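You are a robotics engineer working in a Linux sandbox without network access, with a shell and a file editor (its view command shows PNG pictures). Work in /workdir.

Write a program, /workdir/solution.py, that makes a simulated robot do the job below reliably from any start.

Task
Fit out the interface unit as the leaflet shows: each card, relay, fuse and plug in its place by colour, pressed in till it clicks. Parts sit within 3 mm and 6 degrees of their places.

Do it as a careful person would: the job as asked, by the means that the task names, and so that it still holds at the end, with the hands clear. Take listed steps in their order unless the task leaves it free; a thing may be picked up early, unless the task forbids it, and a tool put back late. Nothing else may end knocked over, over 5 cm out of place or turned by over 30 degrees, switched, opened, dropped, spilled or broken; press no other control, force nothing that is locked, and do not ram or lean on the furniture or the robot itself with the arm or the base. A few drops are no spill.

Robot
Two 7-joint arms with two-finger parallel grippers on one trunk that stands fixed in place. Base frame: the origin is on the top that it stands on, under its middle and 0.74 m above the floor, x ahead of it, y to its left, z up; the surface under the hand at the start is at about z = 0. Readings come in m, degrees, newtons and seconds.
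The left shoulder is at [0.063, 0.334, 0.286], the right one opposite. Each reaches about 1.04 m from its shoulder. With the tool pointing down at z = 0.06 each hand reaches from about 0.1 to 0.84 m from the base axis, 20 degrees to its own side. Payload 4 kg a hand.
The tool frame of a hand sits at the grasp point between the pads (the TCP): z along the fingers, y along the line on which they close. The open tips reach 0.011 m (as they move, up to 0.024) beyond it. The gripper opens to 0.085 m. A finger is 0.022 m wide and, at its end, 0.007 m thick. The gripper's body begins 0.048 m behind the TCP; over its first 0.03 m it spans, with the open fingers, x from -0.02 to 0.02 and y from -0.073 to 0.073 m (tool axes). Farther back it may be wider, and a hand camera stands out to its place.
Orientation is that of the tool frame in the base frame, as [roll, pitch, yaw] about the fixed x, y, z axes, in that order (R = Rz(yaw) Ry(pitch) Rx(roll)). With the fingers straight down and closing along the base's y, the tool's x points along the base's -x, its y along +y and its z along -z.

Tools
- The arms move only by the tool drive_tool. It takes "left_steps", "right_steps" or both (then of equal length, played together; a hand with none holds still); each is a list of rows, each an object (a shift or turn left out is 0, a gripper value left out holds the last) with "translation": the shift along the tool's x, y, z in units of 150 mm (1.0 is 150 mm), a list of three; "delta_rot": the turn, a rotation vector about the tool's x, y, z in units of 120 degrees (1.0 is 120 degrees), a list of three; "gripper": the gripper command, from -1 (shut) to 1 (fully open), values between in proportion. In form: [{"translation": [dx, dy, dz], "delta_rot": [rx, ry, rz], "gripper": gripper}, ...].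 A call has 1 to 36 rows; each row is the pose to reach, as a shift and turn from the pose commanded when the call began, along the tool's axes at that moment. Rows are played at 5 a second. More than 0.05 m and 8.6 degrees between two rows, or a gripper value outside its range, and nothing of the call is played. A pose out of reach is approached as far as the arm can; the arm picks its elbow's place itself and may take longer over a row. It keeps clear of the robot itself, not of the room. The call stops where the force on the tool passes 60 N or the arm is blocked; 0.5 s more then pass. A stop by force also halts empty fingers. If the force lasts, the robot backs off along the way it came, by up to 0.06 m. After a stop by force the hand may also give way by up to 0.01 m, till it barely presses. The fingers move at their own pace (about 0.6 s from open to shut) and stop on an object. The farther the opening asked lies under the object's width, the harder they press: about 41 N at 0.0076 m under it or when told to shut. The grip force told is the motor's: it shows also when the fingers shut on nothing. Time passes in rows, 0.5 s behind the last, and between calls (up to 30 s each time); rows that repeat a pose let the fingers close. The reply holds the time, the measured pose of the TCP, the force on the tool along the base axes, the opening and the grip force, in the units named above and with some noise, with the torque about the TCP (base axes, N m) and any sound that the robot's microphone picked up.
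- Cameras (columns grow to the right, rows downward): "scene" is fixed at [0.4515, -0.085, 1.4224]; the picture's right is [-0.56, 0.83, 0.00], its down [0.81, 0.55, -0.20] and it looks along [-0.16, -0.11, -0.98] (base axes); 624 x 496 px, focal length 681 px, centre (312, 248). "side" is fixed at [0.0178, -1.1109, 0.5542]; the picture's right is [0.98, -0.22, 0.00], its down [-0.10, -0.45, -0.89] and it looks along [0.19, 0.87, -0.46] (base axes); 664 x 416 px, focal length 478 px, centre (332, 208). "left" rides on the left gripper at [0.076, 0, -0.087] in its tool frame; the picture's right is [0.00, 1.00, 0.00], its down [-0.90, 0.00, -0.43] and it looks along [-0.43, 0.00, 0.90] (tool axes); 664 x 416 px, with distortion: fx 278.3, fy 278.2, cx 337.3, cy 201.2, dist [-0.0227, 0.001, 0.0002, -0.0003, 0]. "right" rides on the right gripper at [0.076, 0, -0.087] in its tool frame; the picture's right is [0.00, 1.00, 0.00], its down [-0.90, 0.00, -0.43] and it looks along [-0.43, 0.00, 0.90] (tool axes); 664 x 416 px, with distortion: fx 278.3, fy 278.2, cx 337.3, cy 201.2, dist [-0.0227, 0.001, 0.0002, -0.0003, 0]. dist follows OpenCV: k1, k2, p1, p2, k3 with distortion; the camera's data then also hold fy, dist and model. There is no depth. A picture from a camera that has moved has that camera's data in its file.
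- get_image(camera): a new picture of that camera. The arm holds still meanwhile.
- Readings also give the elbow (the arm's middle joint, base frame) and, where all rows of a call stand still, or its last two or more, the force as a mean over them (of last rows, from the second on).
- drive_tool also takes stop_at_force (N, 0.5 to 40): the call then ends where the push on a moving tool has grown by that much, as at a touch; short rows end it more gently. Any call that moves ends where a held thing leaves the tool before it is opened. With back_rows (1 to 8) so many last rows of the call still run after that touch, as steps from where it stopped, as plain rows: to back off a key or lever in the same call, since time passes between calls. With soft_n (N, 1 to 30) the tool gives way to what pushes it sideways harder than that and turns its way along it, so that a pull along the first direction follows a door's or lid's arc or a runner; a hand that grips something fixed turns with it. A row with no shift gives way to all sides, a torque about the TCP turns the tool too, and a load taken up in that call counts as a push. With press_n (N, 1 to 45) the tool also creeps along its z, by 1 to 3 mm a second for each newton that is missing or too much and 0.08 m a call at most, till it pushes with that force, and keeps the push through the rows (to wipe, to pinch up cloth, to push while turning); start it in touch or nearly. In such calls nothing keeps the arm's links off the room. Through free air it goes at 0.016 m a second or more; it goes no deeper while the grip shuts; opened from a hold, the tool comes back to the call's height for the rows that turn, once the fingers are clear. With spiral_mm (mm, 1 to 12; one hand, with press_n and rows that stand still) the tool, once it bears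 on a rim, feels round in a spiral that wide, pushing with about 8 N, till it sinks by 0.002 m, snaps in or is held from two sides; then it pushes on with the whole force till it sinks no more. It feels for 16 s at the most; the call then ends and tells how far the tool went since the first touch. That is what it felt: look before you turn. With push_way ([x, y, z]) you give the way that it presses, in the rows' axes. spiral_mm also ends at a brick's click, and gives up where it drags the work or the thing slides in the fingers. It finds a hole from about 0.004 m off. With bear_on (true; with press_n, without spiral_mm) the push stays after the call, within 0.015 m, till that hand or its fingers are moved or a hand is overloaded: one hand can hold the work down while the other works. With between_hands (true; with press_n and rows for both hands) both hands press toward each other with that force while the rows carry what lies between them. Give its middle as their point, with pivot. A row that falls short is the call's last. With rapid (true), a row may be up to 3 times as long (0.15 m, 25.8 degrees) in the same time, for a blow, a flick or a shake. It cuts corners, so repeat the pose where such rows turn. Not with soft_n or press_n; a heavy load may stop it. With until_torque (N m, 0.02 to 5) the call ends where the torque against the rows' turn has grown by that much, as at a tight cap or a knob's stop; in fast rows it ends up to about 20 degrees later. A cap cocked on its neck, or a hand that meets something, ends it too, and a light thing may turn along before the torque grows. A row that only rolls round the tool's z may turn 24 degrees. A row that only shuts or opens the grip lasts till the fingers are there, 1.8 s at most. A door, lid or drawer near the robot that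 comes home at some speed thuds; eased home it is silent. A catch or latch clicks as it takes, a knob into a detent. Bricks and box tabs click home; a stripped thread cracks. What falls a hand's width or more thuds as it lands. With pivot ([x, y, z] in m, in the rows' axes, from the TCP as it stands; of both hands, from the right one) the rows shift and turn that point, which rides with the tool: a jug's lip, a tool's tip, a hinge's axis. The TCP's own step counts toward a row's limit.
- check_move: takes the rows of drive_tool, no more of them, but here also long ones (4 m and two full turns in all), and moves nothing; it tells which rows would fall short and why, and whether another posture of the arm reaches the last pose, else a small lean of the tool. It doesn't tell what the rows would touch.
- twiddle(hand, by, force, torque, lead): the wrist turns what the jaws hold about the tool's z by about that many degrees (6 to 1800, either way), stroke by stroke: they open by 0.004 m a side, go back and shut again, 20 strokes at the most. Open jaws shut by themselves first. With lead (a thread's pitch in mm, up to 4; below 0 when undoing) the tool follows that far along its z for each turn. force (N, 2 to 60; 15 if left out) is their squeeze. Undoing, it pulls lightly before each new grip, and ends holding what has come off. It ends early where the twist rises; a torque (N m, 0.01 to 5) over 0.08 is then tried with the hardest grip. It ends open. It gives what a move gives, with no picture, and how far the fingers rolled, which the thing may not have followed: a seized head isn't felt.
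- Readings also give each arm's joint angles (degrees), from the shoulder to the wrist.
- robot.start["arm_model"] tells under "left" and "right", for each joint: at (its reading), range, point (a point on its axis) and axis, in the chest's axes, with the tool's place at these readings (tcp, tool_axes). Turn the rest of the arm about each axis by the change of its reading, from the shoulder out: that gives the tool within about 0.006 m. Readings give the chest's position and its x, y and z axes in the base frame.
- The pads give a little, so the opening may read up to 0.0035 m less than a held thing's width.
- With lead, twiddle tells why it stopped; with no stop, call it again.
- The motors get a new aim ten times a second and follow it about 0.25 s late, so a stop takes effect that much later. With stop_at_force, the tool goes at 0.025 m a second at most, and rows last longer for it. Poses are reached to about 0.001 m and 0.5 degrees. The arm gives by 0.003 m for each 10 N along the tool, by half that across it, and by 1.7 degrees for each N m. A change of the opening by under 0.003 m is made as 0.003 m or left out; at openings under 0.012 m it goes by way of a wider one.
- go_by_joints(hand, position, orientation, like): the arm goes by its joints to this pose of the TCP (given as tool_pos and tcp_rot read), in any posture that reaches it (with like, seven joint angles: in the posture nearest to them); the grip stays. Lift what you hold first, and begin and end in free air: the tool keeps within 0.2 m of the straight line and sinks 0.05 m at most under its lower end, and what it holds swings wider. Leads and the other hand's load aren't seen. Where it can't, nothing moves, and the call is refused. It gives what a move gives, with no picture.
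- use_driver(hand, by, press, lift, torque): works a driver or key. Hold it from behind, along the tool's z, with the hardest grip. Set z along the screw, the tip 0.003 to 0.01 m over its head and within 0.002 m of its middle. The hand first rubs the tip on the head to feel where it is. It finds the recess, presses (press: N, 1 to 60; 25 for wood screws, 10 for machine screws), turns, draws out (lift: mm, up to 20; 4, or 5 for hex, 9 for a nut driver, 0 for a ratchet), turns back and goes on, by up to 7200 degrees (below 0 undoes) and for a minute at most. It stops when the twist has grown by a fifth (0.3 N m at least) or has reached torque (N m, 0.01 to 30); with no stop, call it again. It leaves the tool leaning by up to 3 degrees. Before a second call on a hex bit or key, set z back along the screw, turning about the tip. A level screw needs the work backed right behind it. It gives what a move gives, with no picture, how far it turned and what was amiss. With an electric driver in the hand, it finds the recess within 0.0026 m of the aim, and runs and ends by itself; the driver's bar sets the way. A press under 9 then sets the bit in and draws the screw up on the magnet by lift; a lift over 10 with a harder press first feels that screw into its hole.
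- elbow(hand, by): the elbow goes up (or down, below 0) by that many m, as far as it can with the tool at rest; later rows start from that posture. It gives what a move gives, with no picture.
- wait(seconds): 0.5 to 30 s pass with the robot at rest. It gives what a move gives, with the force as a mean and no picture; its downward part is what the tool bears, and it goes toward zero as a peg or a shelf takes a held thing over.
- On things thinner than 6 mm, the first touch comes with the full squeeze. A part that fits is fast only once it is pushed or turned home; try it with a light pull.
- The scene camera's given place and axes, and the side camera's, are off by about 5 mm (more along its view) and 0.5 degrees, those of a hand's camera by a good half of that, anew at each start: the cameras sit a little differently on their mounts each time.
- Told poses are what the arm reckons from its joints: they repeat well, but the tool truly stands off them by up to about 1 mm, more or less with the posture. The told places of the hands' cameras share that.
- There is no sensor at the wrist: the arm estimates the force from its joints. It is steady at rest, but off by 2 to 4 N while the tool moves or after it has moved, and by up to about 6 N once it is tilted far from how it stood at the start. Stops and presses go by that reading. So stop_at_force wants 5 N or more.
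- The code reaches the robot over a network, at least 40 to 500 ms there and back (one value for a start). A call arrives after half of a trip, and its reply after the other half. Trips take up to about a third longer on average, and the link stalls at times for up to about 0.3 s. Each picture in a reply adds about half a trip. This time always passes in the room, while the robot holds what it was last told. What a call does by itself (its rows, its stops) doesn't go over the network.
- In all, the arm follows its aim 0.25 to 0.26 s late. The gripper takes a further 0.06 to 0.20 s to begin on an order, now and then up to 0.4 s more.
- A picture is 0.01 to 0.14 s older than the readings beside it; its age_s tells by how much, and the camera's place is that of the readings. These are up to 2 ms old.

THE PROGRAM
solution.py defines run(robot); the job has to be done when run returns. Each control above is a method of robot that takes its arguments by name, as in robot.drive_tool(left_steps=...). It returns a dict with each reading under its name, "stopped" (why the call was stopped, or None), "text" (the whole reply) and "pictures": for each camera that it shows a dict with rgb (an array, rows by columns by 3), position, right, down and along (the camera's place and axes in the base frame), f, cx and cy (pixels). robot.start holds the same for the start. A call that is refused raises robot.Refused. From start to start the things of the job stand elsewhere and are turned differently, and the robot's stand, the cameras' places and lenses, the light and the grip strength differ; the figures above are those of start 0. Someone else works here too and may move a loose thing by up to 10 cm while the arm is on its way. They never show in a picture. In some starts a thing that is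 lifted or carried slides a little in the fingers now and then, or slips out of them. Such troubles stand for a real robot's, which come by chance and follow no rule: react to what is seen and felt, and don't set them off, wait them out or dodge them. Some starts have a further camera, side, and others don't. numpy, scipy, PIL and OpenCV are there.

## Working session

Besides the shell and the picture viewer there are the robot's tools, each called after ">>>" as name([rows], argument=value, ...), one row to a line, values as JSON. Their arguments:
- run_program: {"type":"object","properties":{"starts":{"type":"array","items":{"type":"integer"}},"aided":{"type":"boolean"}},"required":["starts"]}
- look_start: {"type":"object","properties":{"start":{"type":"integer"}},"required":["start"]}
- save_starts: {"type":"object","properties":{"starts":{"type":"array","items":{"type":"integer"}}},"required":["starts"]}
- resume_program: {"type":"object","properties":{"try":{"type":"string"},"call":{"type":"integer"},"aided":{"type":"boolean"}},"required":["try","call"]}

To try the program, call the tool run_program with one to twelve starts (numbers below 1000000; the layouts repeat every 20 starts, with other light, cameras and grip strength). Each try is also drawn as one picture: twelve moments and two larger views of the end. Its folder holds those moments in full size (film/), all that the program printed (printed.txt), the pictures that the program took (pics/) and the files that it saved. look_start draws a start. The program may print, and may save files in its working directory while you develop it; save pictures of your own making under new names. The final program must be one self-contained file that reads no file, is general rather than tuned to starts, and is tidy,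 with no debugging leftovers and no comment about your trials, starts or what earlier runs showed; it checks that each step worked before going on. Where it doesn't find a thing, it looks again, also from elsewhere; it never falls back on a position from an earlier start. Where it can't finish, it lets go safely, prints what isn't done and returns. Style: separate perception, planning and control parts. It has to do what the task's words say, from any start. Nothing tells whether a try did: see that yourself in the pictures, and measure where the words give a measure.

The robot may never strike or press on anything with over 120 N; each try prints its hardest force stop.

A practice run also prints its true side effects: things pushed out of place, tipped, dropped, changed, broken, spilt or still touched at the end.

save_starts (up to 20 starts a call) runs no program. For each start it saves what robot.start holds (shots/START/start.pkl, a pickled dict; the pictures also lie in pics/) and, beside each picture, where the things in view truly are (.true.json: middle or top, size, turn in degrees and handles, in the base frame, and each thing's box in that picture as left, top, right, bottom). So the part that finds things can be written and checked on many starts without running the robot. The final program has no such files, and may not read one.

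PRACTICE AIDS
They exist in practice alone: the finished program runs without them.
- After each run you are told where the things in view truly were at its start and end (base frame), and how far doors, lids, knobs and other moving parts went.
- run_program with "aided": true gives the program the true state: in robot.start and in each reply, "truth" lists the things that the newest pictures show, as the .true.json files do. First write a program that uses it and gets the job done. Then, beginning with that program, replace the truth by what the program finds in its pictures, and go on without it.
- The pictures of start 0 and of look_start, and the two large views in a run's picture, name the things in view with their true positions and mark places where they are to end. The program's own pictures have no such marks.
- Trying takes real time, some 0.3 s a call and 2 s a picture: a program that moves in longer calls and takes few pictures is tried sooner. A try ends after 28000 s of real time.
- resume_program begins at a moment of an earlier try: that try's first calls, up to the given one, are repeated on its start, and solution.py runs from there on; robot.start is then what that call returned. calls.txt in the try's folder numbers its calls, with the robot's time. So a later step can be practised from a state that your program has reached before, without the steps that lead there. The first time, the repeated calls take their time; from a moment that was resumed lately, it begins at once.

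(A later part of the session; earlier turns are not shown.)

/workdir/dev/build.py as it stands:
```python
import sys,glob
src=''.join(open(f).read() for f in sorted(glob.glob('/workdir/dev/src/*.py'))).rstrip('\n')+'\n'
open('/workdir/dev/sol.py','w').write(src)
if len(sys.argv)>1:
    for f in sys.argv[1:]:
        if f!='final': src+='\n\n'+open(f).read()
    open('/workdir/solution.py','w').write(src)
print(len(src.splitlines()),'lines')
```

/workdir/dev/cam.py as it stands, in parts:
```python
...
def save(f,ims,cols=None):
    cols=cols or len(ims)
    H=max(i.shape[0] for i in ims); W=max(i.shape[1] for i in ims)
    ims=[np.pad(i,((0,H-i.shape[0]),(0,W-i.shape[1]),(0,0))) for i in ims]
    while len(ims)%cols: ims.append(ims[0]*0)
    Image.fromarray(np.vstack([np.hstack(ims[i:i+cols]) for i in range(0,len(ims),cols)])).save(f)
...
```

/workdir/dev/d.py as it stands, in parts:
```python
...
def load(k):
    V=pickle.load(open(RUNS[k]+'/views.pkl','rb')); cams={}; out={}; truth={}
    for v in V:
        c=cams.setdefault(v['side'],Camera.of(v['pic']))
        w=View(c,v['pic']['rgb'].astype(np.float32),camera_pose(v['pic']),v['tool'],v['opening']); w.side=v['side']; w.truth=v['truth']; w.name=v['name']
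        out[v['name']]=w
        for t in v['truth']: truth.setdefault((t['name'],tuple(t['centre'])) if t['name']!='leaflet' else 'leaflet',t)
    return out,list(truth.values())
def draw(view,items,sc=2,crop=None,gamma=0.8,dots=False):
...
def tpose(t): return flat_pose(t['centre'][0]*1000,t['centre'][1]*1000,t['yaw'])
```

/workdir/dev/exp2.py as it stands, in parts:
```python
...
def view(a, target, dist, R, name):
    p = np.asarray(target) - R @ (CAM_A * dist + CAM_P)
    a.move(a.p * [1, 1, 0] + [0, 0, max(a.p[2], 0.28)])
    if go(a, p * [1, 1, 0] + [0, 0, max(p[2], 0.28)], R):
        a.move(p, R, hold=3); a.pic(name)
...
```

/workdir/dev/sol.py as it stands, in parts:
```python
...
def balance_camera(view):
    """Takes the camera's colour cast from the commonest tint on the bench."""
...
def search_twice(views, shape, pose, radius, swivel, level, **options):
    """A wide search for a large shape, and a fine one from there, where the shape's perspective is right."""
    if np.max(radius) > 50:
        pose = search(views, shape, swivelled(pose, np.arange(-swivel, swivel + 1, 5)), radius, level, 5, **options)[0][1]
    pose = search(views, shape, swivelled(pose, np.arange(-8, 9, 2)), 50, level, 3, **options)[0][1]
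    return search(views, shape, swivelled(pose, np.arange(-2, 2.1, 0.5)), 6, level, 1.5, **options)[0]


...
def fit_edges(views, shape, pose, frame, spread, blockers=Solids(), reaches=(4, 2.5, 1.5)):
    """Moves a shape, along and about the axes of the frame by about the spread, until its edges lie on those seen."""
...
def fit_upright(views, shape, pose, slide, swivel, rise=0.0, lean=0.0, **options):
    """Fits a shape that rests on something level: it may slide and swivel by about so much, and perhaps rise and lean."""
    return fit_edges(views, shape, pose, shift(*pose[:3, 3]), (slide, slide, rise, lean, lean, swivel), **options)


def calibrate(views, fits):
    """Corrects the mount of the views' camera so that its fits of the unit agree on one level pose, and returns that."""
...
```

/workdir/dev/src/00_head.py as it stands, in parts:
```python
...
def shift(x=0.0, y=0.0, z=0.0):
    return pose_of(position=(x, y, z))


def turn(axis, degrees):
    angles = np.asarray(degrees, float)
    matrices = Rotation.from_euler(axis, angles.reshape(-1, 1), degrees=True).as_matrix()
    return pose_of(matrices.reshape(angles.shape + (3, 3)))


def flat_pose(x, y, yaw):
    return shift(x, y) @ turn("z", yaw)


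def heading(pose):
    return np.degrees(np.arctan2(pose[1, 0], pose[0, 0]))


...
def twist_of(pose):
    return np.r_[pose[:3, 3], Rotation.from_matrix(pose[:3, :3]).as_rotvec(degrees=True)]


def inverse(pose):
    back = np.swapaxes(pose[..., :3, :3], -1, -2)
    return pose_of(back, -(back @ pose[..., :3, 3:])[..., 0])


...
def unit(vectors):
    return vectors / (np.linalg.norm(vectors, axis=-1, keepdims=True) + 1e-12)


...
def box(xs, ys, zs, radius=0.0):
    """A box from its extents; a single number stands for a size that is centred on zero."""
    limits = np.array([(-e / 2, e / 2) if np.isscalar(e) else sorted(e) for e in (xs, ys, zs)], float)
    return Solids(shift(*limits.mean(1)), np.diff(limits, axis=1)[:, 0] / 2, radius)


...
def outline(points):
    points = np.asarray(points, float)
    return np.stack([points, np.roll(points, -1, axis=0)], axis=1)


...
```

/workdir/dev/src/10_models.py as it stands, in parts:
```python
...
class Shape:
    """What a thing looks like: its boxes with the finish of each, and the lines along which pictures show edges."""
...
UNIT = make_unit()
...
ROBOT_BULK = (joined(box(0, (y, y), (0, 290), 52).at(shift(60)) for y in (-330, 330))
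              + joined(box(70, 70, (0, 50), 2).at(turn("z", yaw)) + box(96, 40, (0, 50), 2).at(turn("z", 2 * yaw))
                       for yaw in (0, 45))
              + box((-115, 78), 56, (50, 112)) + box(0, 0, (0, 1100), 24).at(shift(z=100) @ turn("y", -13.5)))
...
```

```bash
cd /workdir; cat > dev/t.py <<'EOF'
from d import *
def locate_unit(view,guess,radius,swivel):
    pose=search_twice([view],UNIT,guess,radius,swivel,28,blockers=ROBOT_BULK)[1]
    away=unit(pose[:3,3]-view.eye)
    return max((fit_upright([view],UNIT,shift(*away*d)@pose,4,1,4,0.5,reaches=(4,3,2.5,2,1.5)) for d in (-7,0,7)),key=lambda f:f.support)
CAL={}
for k in range(20):
    V,T=load(k); t=time.time()
    balance_camera(V['mid']); balance_camera(V['left'])
    f=locate_unit(V['mid'],flat_pose(320,0,-90),(200,400),180); pose=flat_pose(*f.pose[:2,3],heading(f.pose))
    out='%2d t %.1f sup %.2f'%(k,time.time()-t,f.support)
    CAL[k]={}
    for side in 'RL':
        vs=[V['cal%s%d'%(side,i)] for i in range(3) if 'cal%s%d'%(side,i) in V]
        fits=[locate_unit(v,pose,20,0) for v in vs]
        g,mis=calibrate(vs,fits)
        out+=' | %s %s %.2f mis %.2f sup %s'%(side,g[:2,3].round(1),heading(g),mis,np.array([f.support for f in fits]))
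        CAL[k][side]=(g,vs[0].camera.correction,vs[0].camera.gains)
    print(out)
pickle.dump(CAL,open('/workdir/dev/cal.pkl','wb'))
EOF
python3 dev/t.py | awk '{print $1,$5,"|",$0}' | cut -c1-170 | grep -E "^ ?(2|8|11|12|15|18) "
cat >> dev/d.py <<'EOF'
def loadc(k):
    V,T=load(k); C=pickle.load(open('/workdir/dev/cal.pkl','rb'))[k]
    for n,s in (('mid','R'),('left','L')): V[n].camera.correction,V[n].camera.gains=C[s][1:]
    return V,T,C['R'][0]
def yawpose(t,z=0): return shift(z=z)@tpose(t)
EOF
cat > dev/t.py <<'EOF'
from d import *
ims=[]
for k in (0,1,2,4,7,8,12,17):
    V,T,U=loadc(k)
    lf=tpose([t for t in T if t['name']=='leaflet'][0])
    S=Shape([(box(0,0,0),None)],[outline([(-210,0,0),(210,0,0),(210,0,297),(-210,0,297)])])
    face=lf@shift(0,-96.5)@turn('x',-27)
    vs=[V[n] for n in ('mid','right','near','left','calL0','calL1','calR0','calR1','calR2','leaf') if n in V]
    f=fit_edges(vs,S,face,face,(3,3,3,3,0,0),reaches=(8,6,4,3,2))
    print(k,twist_of(inverse(lf)@f.pose),f.support)
    if k in (0,1,7): ims+=[draw(V[n],[(S,f.pose)],0.8) for n in ('mid','right','leaf')]
save('/workdir/view/a.png',ims,3)
EOF
python3 dev/t.py
```

```text
2 0.72 |  2 t 1.2 sup 0.72 | R [319.6  18.9] -89.74 mis 0.35 sup [0.77 0.71 0.72] | L [319.7  17.6] -90.08 mis 0.07 sup [0.82 0.83 0.83]
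8 0.84 |  8 t 1.5 sup 0.84 | R [ 319.5 -183.6] -90.25 mis 0.14 sup [0.82 0.82 0.84] | L [ 319.7 -182.7] -89.88 mis 0.08 sup [0.79 0.83 0.83]
11 0.80 | 11 t 1.5 sup 0.80 | R [319.8 119. ] -89.71 mis 0.14 sup [0.85 0.84 0.79] | L [320.6 118. ] -89.99 mis 0.13 sup [0.82 0.81 0.81]
12 0.82 | 12 t 1.5 sup 0.82 | R [320.4  67.6] -89.94 mis 0.23 sup [0.83 0.81 0.81] | L [319.8  67.9] -90.08 mis 0.37 sup [0.83 0.87 0.7 ]
15 0.85 | 15 t 1.3 sup 0.85 | R [321.   18.7] -89.99 mis 0.18 sup [0.85 0.77 0.79] | L [320.4  18.4] -89.97 mis 0.25 sup [0.6  0.64 0.56]
18 0.82 | 18 t 1.4 sup 0.82 | R [319.9 119. ] -90.25 mis 0.21 sup [0.87 0.82 0.81] | L [319.  117.5] -90.28 mis 0.36 sup [0.83 0.84 0.8 ]
0 [ -1.02 -97.21   4.22 -27.83  -0.    -0.  ] 0.42581444360518594
1 [ -1.15 -95.53   3.66 -26.19   0.    -0.  ] 0.4870256808982616
2 [ -1.07 -98.12   8.16 -30.78   0.     0.  ] 0.50003906147539
4 [  1.27 -95.14   2.95 -29.6   -0.     0.  ] 0.5346025382449932
7 [ -0.84 -95.9    2.67 -28.63   0.    -0.  ] 0.5559549012688089
8 [  1.53 -95.55   2.14 -28.79   0.    -0.  ] 0.4261077783203736
12 [  0.23 -96.38   4.54 -29.04  -0.     0.  ] 0.6631165527700585
17 [ -1.12 -95.45   4.32 -29.66   0.     0.  ] 0.6329016282780145
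```

View /workdir/view/a.png

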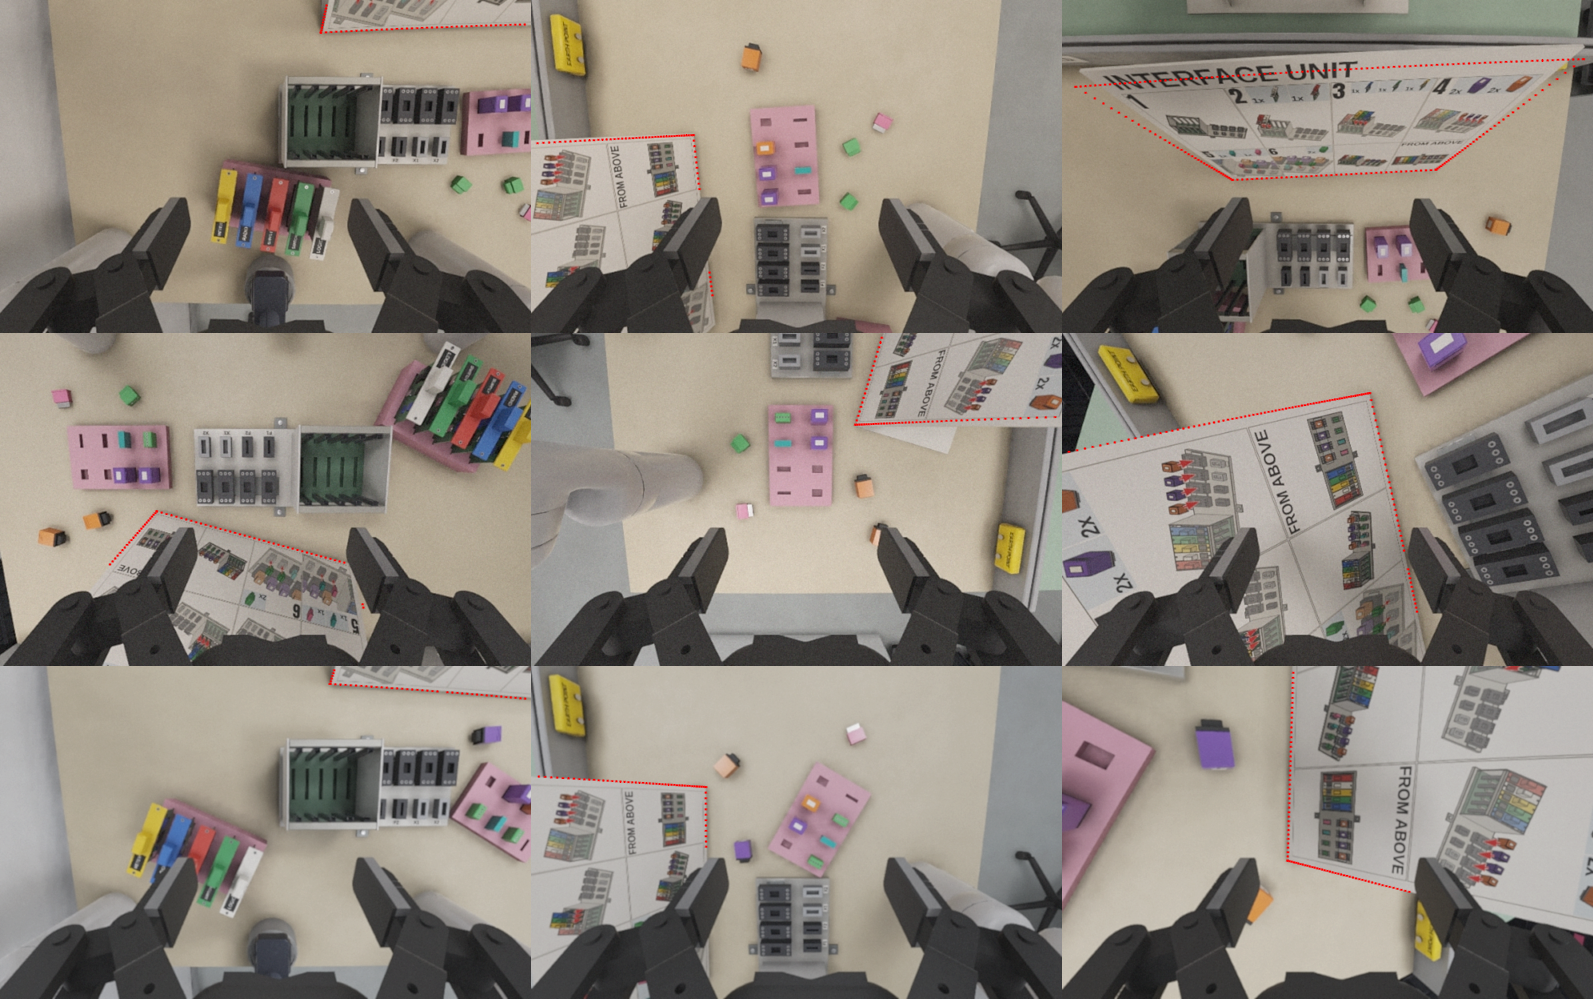

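```bash
cd /workdir && ls dev dev/src && wc -l dev/src/*.py && cat dev/src/00_head.py dev/src/10_models.py
```

```text
dev:
alltruth.py
build.py
cage.par
cal.pkl
cam.py
collect.py
d.py
exp1.py
exp2.py
exp3.py
exp4.py
exp5.py
fit0.py
lib0.py
m_cage.py
m_unit.py
mont.py
sheet.py
sol.py
src
t.py
truth.py
unit.par

dev/src:
00_head.py
10_models.py
20_view.py
21_colour.py
22_fit.py
30_kin.py
32_look.py
40_arm.py
  184 dev/src/00_head.py
  127 dev/src/10_models.py
   81 dev/src/20_view.py
   82 dev/src/21_colour.py
  103 dev/src/22_fit.py
  140 dev/src/30_kin.py
   27 dev/src/32_look.py
   71 dev/src/40_arm.py
  815 total
"""Fit out the interface unit as its leaflet shows.

The program surveys the bench with the hand cameras, calibrates them on the unit, reads the leaflet and then fits
the cards, relays, fuses and plugs in the leaflet's order. Each part is found by fitting a box model to pictures,
taken with a grip that is clear both where it lies and where it goes, and pressed in until it clicks.

Lengths are in millimetres and angles in degrees; a pose is a 4 x 4 matrix in the base frame.
"""
import heapq
import itertools
from dataclasses import dataclass, field
from functools import cached_property, lru_cache

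import cv2
import numpy as np
from scipy.optimize import least_squares, linear_sum_assignment
from scipy.spatial.transform import Rotation

# ======================================================================================================================
# Geometry
# ======================================================================================================================

UP = np.array([0.0, 0.0, 1.0])


def pose_of(rotation=np.eye(3), position=(0, 0, 0)):
    rotation, position = np.asarray(rotation, float), np.asarray(position, float)
    pose = np.zeros(np.broadcast_shapes(rotation.shape[:-2], position.shape[:-1]) + (4, 4))
    pose[..., :3, :3], pose[..., :3, 3], pose[..., 3, 3] = rotation, position, 1
    return pose


def shift(x=0.0, y=0.0, z=0.0):
    return pose_of(position=(x, y, z))


def turn(axis, degrees):
    angles = np.asarray(degrees, float)
    matrices = Rotation.from_euler(axis, angles.reshape(-1, 1), degrees=True).as_matrix()
    return pose_of(matrices.reshape(angles.shape + (3, 3)))


def flat_pose(x, y, yaw):
    return shift(x, y) @ turn("z", yaw)


def heading(pose):
    return np.degrees(np.arctan2(pose[1, 0], pose[0, 0]))


def swivelled(pose, angles):
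    """The pose turned about the vertical through its origin, once for each angle."""
    return shift(*pose[:3, 3]) @ turn("z", angles) @ pose_of(pose[:3, :3])


def twist(vector):
    """The pose of a small motion, given as a shift and a rotation vector."""
    return pose_of(Rotation.from_rotvec(vector[3:], degrees=True).as_matrix(), vector[:3])


def twist_of(pose):
    return np.r_[pose[:3, 3], Rotation.from_matrix(pose[:3, :3]).as_rotvec(degrees=True)]


def inverse(pose):
    back = np.swapaxes(pose[..., :3, :3], -1, -2)
    return pose_of(back, -(back @ pose[..., :3, 3:])[..., 0])


def apply(pose, points):
    return np.asarray(points, float) @ pose[:3, :3].T + pose[:3, 3]


def raised(pose, height):
    return shift(z=height) @ pose


def unit(vectors):
    return vectors / (np.linalg.norm(vectors, axis=-1, keepdims=True) + 1e-12)


def difference(a, b):
    """Distance and angle between two poses."""
    step = twist_of(inverse(a) @ b)
    return np.linalg.norm(step[:3]), np.linalg.norm(step[3:])


def ramp(values, low, high):
    return np.clip((values - low) / (high - low), 0, 1)


class Solids:
    """A set of boxes, each with a pose, half sizes and a radius by which it is rounded out."""

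    def __init__(self, poses=(), half=(), radius=0.0):
        self.poses = np.asarray(poses, float).reshape(-1, 4, 4)
        self.half = np.asarray(half, float).reshape(-1, 3)
        self.radius = np.broadcast_to(np.asarray(radius, float), len(self.half))

    def __add__(self, other):
        return Solids(np.r_[self.poses, other.poses], np.r_[self.half, other.half], np.r_[self.radius, other.radius])

    def __len__(self):
        return len(self.half)

    def __getitem__(self, index):
        return Solids(self.poses[index], self.half[index], self.radius[index])

    def at(self, pose):
        return Solids(pose @ self.poses, self.half, self.radius)

    def grown(self, margin):
        return Solids(self.poses, self.half, self.radius + margin)

    def corners(self):
        signs = np.array(list(itertools.product((-1, 1), repeat=3)))
        local = signs * (self.half + self.radius[:, None])[:, None]
        return local @ np.swapaxes(self.poses[:, :3, :3], 1, 2) + self.poses[:, None, :3, 3]

    def hide(self, eye, points):
        """For each point, whether a box lies between it and the eye."""
        if not len(self):
            return np.zeros(len(points), bool)
        rotations = self.poses[:, :3, :3]
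        start = ((eye - self.poses[:, :3, 3])[:, None] @ rotations)
        way = (points - eye)[None] @ rotations
        way[np.abs(way) < 1e-9] = 1e-9
        half = (self.half + self.radius[:, None] - 0.15)[:, None]
        first, second = (-half - start) / way, (half - start) / way
        enter, leave = np.minimum(first, second).max(-1), np.maximum(first, second).min(-1)
        return ((enter < leave) & (enter < 1) & (leave > 0)).any(0)

    def gaps(self, poses, body, cap=40.0):
        """Least distance to a body for each row of poses (rows x boxes of the body), capped, by separating axes."""
        result = np.full(len(poses), cap)
        if not len(self) or not len(poses):
            return result
        centres = poses[..., :3, 3].reshape(-1, 3)
        local = (centres[None] - self.poses[:, None, :3, 3]) @ self.poses[:, :3, :3]
        outside = local - np.clip(local, -self.half[:, None], self.half[:, None])
        size = np.tile(np.linalg.norm(body.half, axis=1) + body.radius, len(poses))
        own, other = np.nonzero(np.linalg.norm(outside, axis=-1) - size - self.radius[:, None] < cap)
        row, box = np.divmod(other, len(body))
        axes = np.swapaxes(poses[row, box, :3, :3], 1, 2) @ self.poses[own, :3, :3]
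        crossed = np.cross(np.eye(3)[None, :, None], axes[:, None]).reshape(-1, 9, 3)
        tests = unit(np.concatenate([np.broadcast_to(np.eye(3), axes.shape), axes, crossed,
                                     outside[own, other][:, None]], axis=1))
        apart = (np.abs(tests @ local[own, other][..., None]) - np.abs(tests) @ self.half[own][..., None]
                 - np.abs(tests @ np.swapaxes(axes, 1, 2)) @ body.half[box][..., None])[..., 0]
        apart[np.linalg.norm(tests, axis=-1) < 0.5] = -np.inf
        np.minimum.at(result, row, apart.max(1) - self.radius[own] - body.radius[box])
        return result


def box(xs, ys, zs, radius=0.0):
    """A box from its extents; a single number stands for a size that is centred on zero."""
    limits = np.array([(-e / 2, e / 2) if np.isscalar(e) else sorted(e) for e in (xs, ys, zs)], float)
    return Solids(shift(*limits.mean(1)), np.diff(limits, axis=1)[:, 0] / 2, radius)


def joined(solids):
    return sum(solids, Solids())


def box_edges(solids):
    pairs = [(a, a | bit) for a in range(8) for bit in (1, 2, 4) if not a & bit]
    return solids.corners()[:, pairs].reshape(-1, 2, 3)


def outline(points):
    points = np.asarray(points, float)
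    return np.stack([points, np.roll(points, -1, axis=0)], axis=1)


def rectangle(x, y, z, width, length):
    return outline([(x + a * width / 2, y + b * length / 2, z) for a, b in ((-1, -1), (1, -1), (1, 1), (-1, 1))])


def ring(x, y, z, radius, sides=6):
    angles = np.arange(sides) * 2 * np.pi / sides
    reach = radius / np.cos(np.pi / sides)
    return outline(np.c_[x + reach * np.cos(angles), y + reach * np.sin(angles), np.full(sides, z)])


# ======================================================================================================================
# Models of the hardware. Seen from the front of a thing, x runs to the right, y to the back and z up.
# ======================================================================================================================


class Shape:
    """What a thing looks like: its boxes with the finish of each, and the lines along which pictures show edges."""

    def __init__(self, boxes, edges):
        self.solids = joined(solid for solid, _ in boxes)
        self.finishes = [finish for _, finish in boxes]
        self.edges = np.concatenate(edges)


class Kind(Shape):
    """A kind of part. Its origin is under the middle of its foot, and "paint" stands for the colour of each part.

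    holds: for each axis along which the fingers may close, the box that the pads can take
    foot: how deep it goes into its socket
    lift: how far it is raised before it is carried off
    """

    def __init__(self, name, boxes, marks, holds, foot, lift=50.0, symmetric=True):
        super().__init__(boxes, [box_edges(solid) for solid, _ in boxes] + marks)
        self.name, self.holds, self.foot, self.lift = name, holds, foot, lift
        self.turns = [np.eye(4), turn("z", 180)] if symmetric else [np.eye(4)]
        self.height = self.solids.corners()[..., 2].max()
        self.middle = np.array([0, 0, self.height / 2])


RELAY = Kind("relay", [(box(12, 18, (0, 8)), "dark"), (box(21, 28, (8, 12)), "dark"), (box(21, 28, (12, 44)), "paint")],
             [rectangle(0, 0, 44, 9, 14)], foot=8,
             holds={0: box(21, 28, (8, 44)), 1: box(21, 28, (8, 44)), 2: box(12, 18, (0, 44))})
FUSE = Kind("fuse", [(box(4, 24, (0, 10)), "grey"), (box(9, 29, (10, 29)), "paint"), (box(11, 30, (29, 32)), "paint")],
            [], foot=10, holds={0: box(11, 30, (10, 32)), 1: box(9, 30, (10, 32)), 2: box(4, 24, (0, 32))})
PLUG = Kind("plug", [(box(8, 24, (0, 9)), "paint"), (box(15, 27, (9, 28)), "paint")],
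            [ring(0, 5 * i, 28.5, 1.9, 4) for i in range(-2, 3)], foot=9,
            holds={0: box(15, 27, (9, 28)), 1: box(15, 27, (9, 28)), 2: box(8, 24, (0, 28))})
CARD = Kind("card", [(box(6, (-22, 34), (0, 8)), None), (box(10, (-28, 40), (8, 18)), None),
                     (box(1.6, 100, (11, 98)), "green"), (box(24, 120, (98, 100.5)), "paint"),
                     (box(18, (-48, -18), (100.5, 101.1)), "dark"), (box(14, 30, (100.5, 120.5)), "paint")],
            [ring(0, y, 101, 2.6) for y in (-55, 55)], foot=8, lift=140, symmetric=False,
            holds={1: box(14, 30, (100.5, 120.5))})

# The sockets of the unit in the order of the leaflet: the kind each takes and the pose of a part that sits home in it.
CAGE_X, CAGE_TOP, CAGE_PITCH = -92.0, 110.0, 25.4
ROW_X, RELAY_Y, FUSE_Y = (20, 60, 100, 140), 34.0, -40.0
SOCKETS = ([(CARD, shift(CAGE_X + CAGE_PITCH * i, 0, 16)) for i in range(-2, 3)]
           + [(RELAY, shift(x, RELAY_Y, 24)) for x in ROW_X]
           + [(FUSE, shift(x, FUSE_Y, 16)) for x in ROW_X[:2]]
           + [(PLUG, shift(x, FUSE_Y, 17)) for x in ROW_X[2:]])
COLOURS = {CARD: ("red", "white", "yellow", "green", "blue"), RELAY: ("orange", "orange", "purple", "purple"),
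           FUSE: ("pink", "teal"), PLUG: ("green", "green")}


def make_unit():
    boxes = [(box(324, 148, (0, 10)), "grey"), (box((CAGE_X - 66, CAGE_X + 66), 120, (10, 24)), "dark")]
    edges = [rectangle(0, 0, 10, 324, 148)]
    for i, x in enumerate(ROW_X):
        boxes += [(box((x - 14, x + 14), (RELAY_Y - 32, RELAY_Y + 32), (16, 32)), "dark"),
                  (box((x - 10, x + 10), (FUSE_Y - 19, FUSE_Y + 19), (10, 26)), "dark" if i < 2 else None)]
        edges += [rectangle(x, RELAY_Y, 32, 27.9, 63.8), rectangle(x, RELAY_Y, 32, 12.7, 18.7),
                  rectangle(x, FUSE_Y, 26, 19.8, 37.7), rectangle(x, FUSE_Y, 26, 4.5 if i < 2 else 8.5, 24.5)]
        edges += [ring(x + dx, RELAY_Y + dy, 33, 2.8) for dx in (-8, 0, 8) for dy in (-25, 25)]
    for side in (-1, 1):
        rail = box((CAGE_X - 66, CAGE_X + 66), (54.5 * side, 64 * side), (98, CAGE_TOP))
        boxes += [(box((CAGE_X + 66 * side, CAGE_X + 68.5 * side), 132, (10, CAGE_TOP)), None), (rail, "grey")]
        boxes += [(box(8.8, (47 * side, 54 * side), (24, 108)).at(shift(seat[0, 3])), "dark") for _, seat in SOCKETS[:5]]
        edges.append(box_edges(rail))
    return Shape(boxes, edges + [rectangle(seat[0, 3], 6, 24, 6.6, 56.6) for _, seat in SOCKETS[:5]])


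UNIT = make_unit()
UNIT_BULK = (box(324, 148, (0, 10)) + box(22, 190, (0, 8)) + box((CAGE_X - 69, CAGE_X + 69), 132, (0, CAGE_TOP))
             + box((6, 160), (RELAY_Y - 32, RELAY_Y + 32), (0, 33)) + box((10, 150), (FUSE_Y - 19, FUSE_Y + 19), (0, 26)))

# The holder for the small parts, with the pose of a part that stands in each pocket.
HOLDER_TOP = 16.0
POCKETS = [(kind, shift(x, y, HOLDER_TOP - kind.foot))
           for y, kinds in ((32, [RELAY] * 4), (-32, [PLUG, FUSE] * 2)) for x, kind in zip((-69, -23, 23, 69), kinds)]
HOLDER = Shape([(box(190, 120, (0, HOLDER_TOP)), "pink")],
               [box_edges(box(190, 120, (0, HOLDER_TOP)))]
               + [rectangle(*seat[:2, 3], HOLDER_TOP, *(2 * kind.solids.half[0, :2] + 2)) for kind, seat in POCKETS])

# The rack for the cards, with the pose of a card in each slot.
SLOTS = [shift(40 * i, 0, 6) for i in range(-2, 3)]
RACK = Shape([(box(200, 120, (0, 40)), "pink")], [box_edges(box(200, 120, (0, 40)))])

# The robot's own fixed parts: the two shoulder columns and the mast between them.
ROBOT_BULK = (joined(box(0, (y, y), (0, 290), 52).at(shift(60)) for y in (-330, 330))
              + joined(box(70, 70, (0, 50), 2).at(turn("z", yaw)) + box(96, 40, (0, 50), 2).at(turn("z", 2 * yaw))
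                       for yaw in (0, 45))
              + box((-115, 78), 56, (50, 112)) + box(0, 0, (0, 1100), 24).at(shift(z=100) @ turn("y", -13.5)))

CAMERA_MOUNT = pose_of(np.array([[0, 1, 0], [-0.903, 0, -0.4297], [-0.4297, 0, 0.903]]).T, (76.4, 0, -87))
PAD_WIDTH, PAD_LENGTH, FULL_OPENING = 22.0, 38.0, 85.0


def finger_tip(opening):
    """How far the finger tips reach beyond the TCP; they swing on links as they open."""
    return 24 - 57 + np.sqrt(57 ** 2 - (opening / 2 - 6) ** 2)


def fingers(opening, closed_to=None):
    """Pads and finger backs, swept from one opening to a narrower one."""
    inner = opening if closed_to is None else closed_to
    near, far = finger_tip(opening) - PAD_LENGTH, finger_tip(inner)
    return joined(box(PAD_WIDTH, (side * inner / 2, side * (opening / 2 + 7)), (near, far))
                  + box(16, (side * (inner / 2 + 7), side * (opening / 2 + 14)), (near, far - 6)) for side in (-1, 1))


def finger_links(opening):
    tip, half = finger_tip(opening), opening / 2
    return (joined(box(36, (side * (half - 4), side * (half + 37)), (tip - 56, tip - 39))
                   + box(40, (side * (half - 8), side * min(75, half + 47)), (tip - 76, tip - 56)) for side in (-1, 1))
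            + box(40, 2 * min(75, half + 54), (-105, max(tip - 76, -50))))


HAND_BODY = (box(50, 50, (-186, -117), 14) + box((-59, -35), 38, (-126, -84)) + box((35, 86), 96, (-180, -130))
             + box(28, 28, (-28, 0)).at(CAMERA_MOUNT) + box(0, 0, (-310, -200), 46))


def hand_bulk(opening, closed_to=None):
    """Everything from the wrist on, with more room kept around the parts that are farther from the finger tips."""
    return fingers(opening, closed_to) + finger_links(opening).grown(1.5) + HAND_BODY.grown(4)
```

```bash
cd /workdir && cat dev/src/20_view.py dev/src/21_colour.py dev/src/22_fit.py
```

```text
# ======================================================================================================================
# Perception: pictures
# ======================================================================================================================


def camera_pose(picture):
    axes = np.array([picture["right"], picture["down"], picture["along"]], float).T
    return pose_of(Rotation.from_matrix(axes).as_matrix(), 1000 * np.array(picture["position"], float))


@dataclass(eq=False)
class Camera:
    """What is learnt about a hand camera: its lens, how it truly sits on its mount, and its colour cast."""
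    focal: np.ndarray
    centre: np.ndarray
    distortion: np.ndarray
    size: np.ndarray
    correction: np.ndarray = field(default_factory=lambda: np.eye(4))
    gains: np.ndarray = field(default_factory=lambda: np.ones(3))

    @classmethod
    def of(cls, picture):
        return cls(np.array([picture["f"], picture.get("fy", picture["f"])]),
                   np.array([picture["cx"], picture["cy"]]) - 0.5, np.array(picture.get("dist", np.zeros(5))),
                   np.array(picture["rgb"].shape[1::-1]))

    def pixels(self, points):
        """Where points given in the camera's frame show; those far outside the picture are kept outside."""
        x, y = np.moveaxis(np.clip(points[..., :2] / np.maximum(points[..., 2:], 1e-3), -2, 2), -1, 0)
        k1, k2, p1, p2, k3 = self.distortion
        r2 = x * x + y * y
        stretch = 1 + r2 * (k1 + r2 * (k2 + r2 * k3))
        return self.centre + self.focal * np.stack([x * stretch + 2 * p1 * x * y + p2 * (r2 + 2 * x * x),
                                                    y * stretch + 2 * p2 * x * y + p1 * (r2 + 2 * y * y)], axis=-1)

    def frames(self, pixels, border=0):
        return ((pixels >= border) & (pixels <= self.size - 1 - border)).all(-1)


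@dataclass(eq=False)
class View:
    """A picture from a hand camera, with the hand as it stood."""
    camera: Camera
    image: np.ndarray
    told_pose: np.ndarray
    tool: np.ndarray
    opening: float
    evidence: dict = field(default_factory=dict)

    @property
    def pose(self):
        return self.told_pose @ self.camera.correction

    @property
    def eye(self):
        return self.pose[:3, 3]

    @cached_property
    def hand(self):
        return (fingers(self.opening) + finger_links(self.opening)).at(self.tool)

    @cached_property
    def colours(self):
        """Hue, saturation and brightness of each pixel, with the colour cast and the exposure taken out."""
        smooth = cv2.GaussianBlur(self.image, (0, 0), 0.6) * self.camera.gains.astype(np.float32)
        hue, saturation, brightness = cv2.split(cv2.cvtColor(smooth, cv2.COLOR_RGB2HSV))
        return hue, saturation, brightness / np.percentile(brightness[::4, ::4], 75)

    def pixels(self, points):
        return self.camera.pixels(apply(inverse(self.pose), points))

    def sample(self, image, pixels, smooth=cv2.INTER_LINEAR):
        return cv2.remap(image, pixels.astype(np.float32), None, smooth)

    def sees(self, points, blockers=Solids(), border=3):
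        """For each point, whether it is in the picture and hidden neither by the hand nor by the blockers."""
        seen = self.camera.frames(self.pixels(points), border)
        seen[seen] = ~(self.hand.grown(1.5) + blockers).hide(self.eye, points[seen])
        return seen


# ======================================================================================================================
# Perception: colours, and searching for a shape by them
# ======================================================================================================================

BENCH_TINT = np.array([0.08, 0.0, -0.16])   # log of the bench top's red, green and blue over its green, in white light
HUES = {"red": 2, "orange": 24, "yellow": 47, "green": 128, "teal": 180, "blue": 218, "purple": 270, "pink": 337}


def balance_camera(view):
    """Takes the camera's colour cast from the commonest tint on the bench."""
    spots = np.array([(x, y, 0.0) for x in range(0, 440, 5) for y in range(-450, 450, 5)])
    logs = np.log(view.sample(view.image, view.pixels(spots[view.sees(spots, ROBOT_BULK)])[None])[0] + 1)
    tints = (logs - logs[:, 1:2])[logs[:, 1] > np.median(logs[:, 1]) - 0.3]
    crowds = [np.sum(np.linalg.norm(tints - tint, axis=1) < 0.04) for tint in tints[::20]]
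    nearby = np.linalg.norm(tints - tints[::20][np.argmax(crowds)], axis=1) < 0.05
    view.camera.gains = np.exp(BENCH_TINT - tints[nearby].mean(0))


def evidence(view, finish):
    """For each pixel, how much it looks like the finish, from -1 to 1."""
    if finish not in view.evidence:
        view.evidence[finish] = (2 * likeness(view, finish) - 1).astype(np.float32)
    return view.evidence[finish]


def likeness(view, finish):
    hue, saturation, brightness = view.colours
    if finish == "dark":
        return ramp(brightness, 0.62, 0.42)
    if finish == "grey":
        return ramp(saturation, 0.16, 0.10) * ramp(brightness, 0.40, 0.55)
    if finish == "bench":
        return ramp(np.abs(hue - 40), 22, 12) * ramp(saturation, 0.10, 0.16) * ramp(saturation, 0.48, 0.38)
    return ramp(np.abs((hue - HUES[finish] + 180) % 360 - 180), 22, 12) * ramp(saturation, 0.15, 0.3)


def silhouette(solids, eye, level, origin, cell, size):
    """The boxes as the eye sees them on a level plane: for each cell the index of the nearest box, or -1."""
    corners = solids.corners()
    cells = (eye + (corners - eye) * (level - eye[2]) / (corners[..., 2:] - eye[2]))[..., :2] - origin
    image = np.zeros((size, size), np.uint8)
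    order = np.lexsort((-np.linalg.norm(solids.poses[:, :3, 3] - eye, axis=1), corners[..., 2].max(1).round()))
    for i in order:
        cv2.fillConvexPoly(image, cv2.convexHull((cells[i] * 16 / cell).astype(np.int32)), int(i) + 1, shift=4)
    return image.astype(int) - 1


def search(views, shape, poses, radius, level, cell, blockers=Solids(), paint=None):
    """Slides a shape over the views, as they show a level plane, up to the radius from each of the poses.

    Returns the best match for each pose, best first, with the area (square mm) whose colours speak for it less the
    area that speaks against it.
    """
    finishes = [paint if finish == "paint" else finish for finish in shape.finishes]
    corners = np.concatenate([shape.solids.at(pose).corners().reshape(-1, 3) for pose in poses])
    centre = (corners.min(0) + corners.max(0))[:2] / 2
    half = int(1.2 * np.abs(corners[:, :2] - centre).max() / cell) + 6
    slack = np.ceil(np.broadcast_to(radius, 2) / cell).astype(int)
    axes = [centre[i] + cell * np.arange(-half - slack[i], half + slack[i] + 1) for i in range(2)]
    spots = np.stack([*np.meshgrid(*axes), np.full((len(axes[1]), len(axes[0])), level)], axis=-1)
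    scores = np.zeros((len(poses), 2 * slack[1] + 1, 2 * slack[0] + 1), np.float32)
    for view in views:
        seen, pixels = view.sees(spots.reshape(-1, 3), blockers).reshape(spots.shape[:2]), view.pixels(spots)
        maps = {finish: view.sample(evidence(view, finish), pixels) * seen for finish in set(finishes) - {None}}
        for score, pose in zip(scores, poses):
            drawn = silhouette(shape.solids.at(pose), view.eye, level, centre - half * cell, cell, 2 * half + 1)
            for finish, values in maps.items():
                mask = np.array([own == finish for own in finishes] + [False], np.float32)[drawn]
                score += cv2.matchTemplate(values, mask, cv2.TM_CCORR)
    offsets = [(np.unravel_index(score.argmax(), score.shape)[::-1] - slack) * cell for score in scores]
    return sorted(((score.max() * cell ** 2 / len(views), shift(*offset) @ pose)
                   for score, offset, pose in zip(scores, offsets, poses)), key=lambda match: -match[0])


def search_twice(views, shape, pose, radius, swivel, level, **options):
    """A wide search for a large shape, and a fine one from there, where the shape's perspective is right."""
    if np.max(radius) > 50:
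        pose = search(views, shape, swivelled(pose, np.arange(-swivel, swivel + 1, 5)), radius, level, 5, **options)[0][1]
    pose = search(views, shape, swivelled(pose, np.arange(-8, 9, 2)), 50, level, 3, **options)[0][1]
    return search(views, shape, swivelled(pose, np.arange(-2, 2.1, 0.5)), 6, level, 1.5, **options)[0]


# ======================================================================================================================
# Perception: fitting a model to the edges in pictures
# ======================================================================================================================

MOUNT_SPREAD = np.array([2, 2, 2, 0.2, 0.2, 0.2])


@dataclass
class Fit:
    """A fitted pose; seen is the share of the model's edges that are in view, support that of these which showed."""
    pose: np.ndarray
    support: float = 0.0
    seen: float = 0.0


def edge_samples(view, shape, pose, blockers):
    """Points along the edges that should show in the view, their normals in the picture, and their share of all."""
    ends = apply(pose, shape.edges)
    spans = np.diff(view.pixels(ends), axis=1)[:, 0]
    counts = np.clip(np.linalg.norm(spans, axis=1) / 3, 0, 40).round().astype(int)
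    edge = np.repeat(np.arange(len(ends)), counts)
    along = (np.arange(len(edge)) - (np.cumsum(counts) - counts)[edge] + 0.75) / (counts[edge] + 0.5)
    points = ends[edge, 0] + (ends[edge, 1] - ends[edge, 0]) * along[:, None]
    facing = ~shape.solids.at(pose).hide(view.eye, points)
    points, edge = points[facing], edge[facing]
    seen = view.sees(points, blockers, 6)
    return points[seen], unit(spans[edge[seen]]) @ [[0, 1], [-1, 0]], seen.sum() / max(len(seen), 1)


def nearest_edges(view, pixels, normals, reach):
    """How far along its normal each pixel is from an edge in the picture, and how distinct that edge is (0 to 1)."""
    steps = np.arange(-reach - 1, reach + 1.01, 0.5)
    lines = pixels[:, None] + normals[:, None] * steps[:, None]
    tangents = (normals @ [[0, 1], [-1, 0]])[:, None]
    profiles = np.mean([view.sample(view.image, lines + side * tangents, cv2.INTER_CUBIC) for side in (-1, 0, 1)], 0)
    slopes = np.linalg.norm(profiles[:, 2:] - profiles[:, :-2], axis=-1) / np.sqrt(3)
    before, here, after, steps = slopes[:, :-2], slopes[:, 1:-1], slopes[:, 2:], steps[2:-2]
    merits = ((here >= before) & (here > after) & (here > 2.5)) * np.sqrt(here) * np.exp(-1.4 * (steps / reach) ** 2)
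    best = np.arange(len(pixels)), merits.argmax(1)
    offsets = steps[best[1]] + 0.25 * (before - after)[best] / np.minimum((before - 2 * here + after)[best], -1e-6)
    return offsets, ramp(here[best], 2, 10) * (merits[best] > 0)


def fit_edges(views, shape, pose, frame, spread, blockers=Solids(), reaches=(4, 2.5, 1.5)):
    """Moves a shape, along and about the axes of the frame by about the spread, until its edges lie on those seen."""
    spread = np.asarray(spread, float)
    free = np.flatnonzero(spread)
    state, result = np.zeros(6), Fit(pose)

    def place(values):
        return frame @ twist(values) @ inverse(frame) @ pose

    for reach in reaches:
        current, targets, shares = place(state), [], []
        for view in views:
            points, normals, share = edge_samples(view, shape, current, blockers)
            shares.append(share)
            if len(points):
                offsets, weights = nearest_edges(view, view.pixels(points), normals, reach)
                goals = (view.pixels(points) * normals).sum(1) + offsets
                targets.append((view, apply(inverse(current), points), normals, goals, weights))
        if not targets:
            break

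        def errors(values):
            moved = place(values)
            return np.concatenate([(view.pixels(apply(moved, points)) * normals).sum(1) - goals
                                   for view, points, normals, goals, _ in targets])

        start, weights = errors(state), np.concatenate([target[-1] for target in targets])
        slopes = np.array([errors(state + 0.01 * np.eye(6)[i]) - start for i in free]).T / 0.01
        prior, step = np.diag(spread[free] ** -2.0), np.zeros(len(free))
        for scale in reach * np.array([0.8, 0.6, 0.4, 0.3, 0.3, 0.3]):
            weighted = slopes.T * weights / (1 + ((start + slopes @ step) / scale) ** 2) ** 2
            step = np.linalg.solve(weighted @ slopes + prior, -weighted @ start - prior @ state[free])
        state[free] += step
        support = np.mean(weights * np.exp(-((start + slopes @ step) / 0.7) ** 2))
        result = Fit(place(state), support, max(shares))
    return result


def fit_upright(views, shape, pose, slide, swivel, rise=0.0, lean=0.0, **options):
    """Fits a shape that rests on something level: it may slide and swivel by about so much, and perhaps rise and lean."""
    return fit_edges(views, shape, pose, shift(*pose[:3, 3]), (slide, slide, rise, lean, lean, swivel), **options)


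def calibrate(views, fits):
    """Corrects the mount of the views' camera so that its fits of the unit agree on one level pose, and returns that."""
    camera, points = views[0].camera, UNIT.edges.reshape(-1, 3)
    seen = [points[view.sees(apply(fit.pose, points))] for view, fit in zip(views, fits)]
    targets = [view.pixels(apply(fit.pose, own))[::6] for view, fit, own in zip(views, fits, seen)]

    def errors(values):
        camera.correction = twist(values[3:])
        return np.concatenate([(view.pixels(apply(flat_pose(*values[:3]), own[::6])) - target).ravel()
                               for view, own, target in zip(views, seen, targets)] + [values[3:] / MOUNT_SPREAD])

    first = fits[0].pose
    values = least_squares(errors, np.r_[first[:2, 3], heading(first), np.zeros(6)], loss="soft_l1").x
    misfit = np.sqrt(np.mean(errors(values)[:-6] ** 2))
    return flat_pose(*values[:3]), misfit
```

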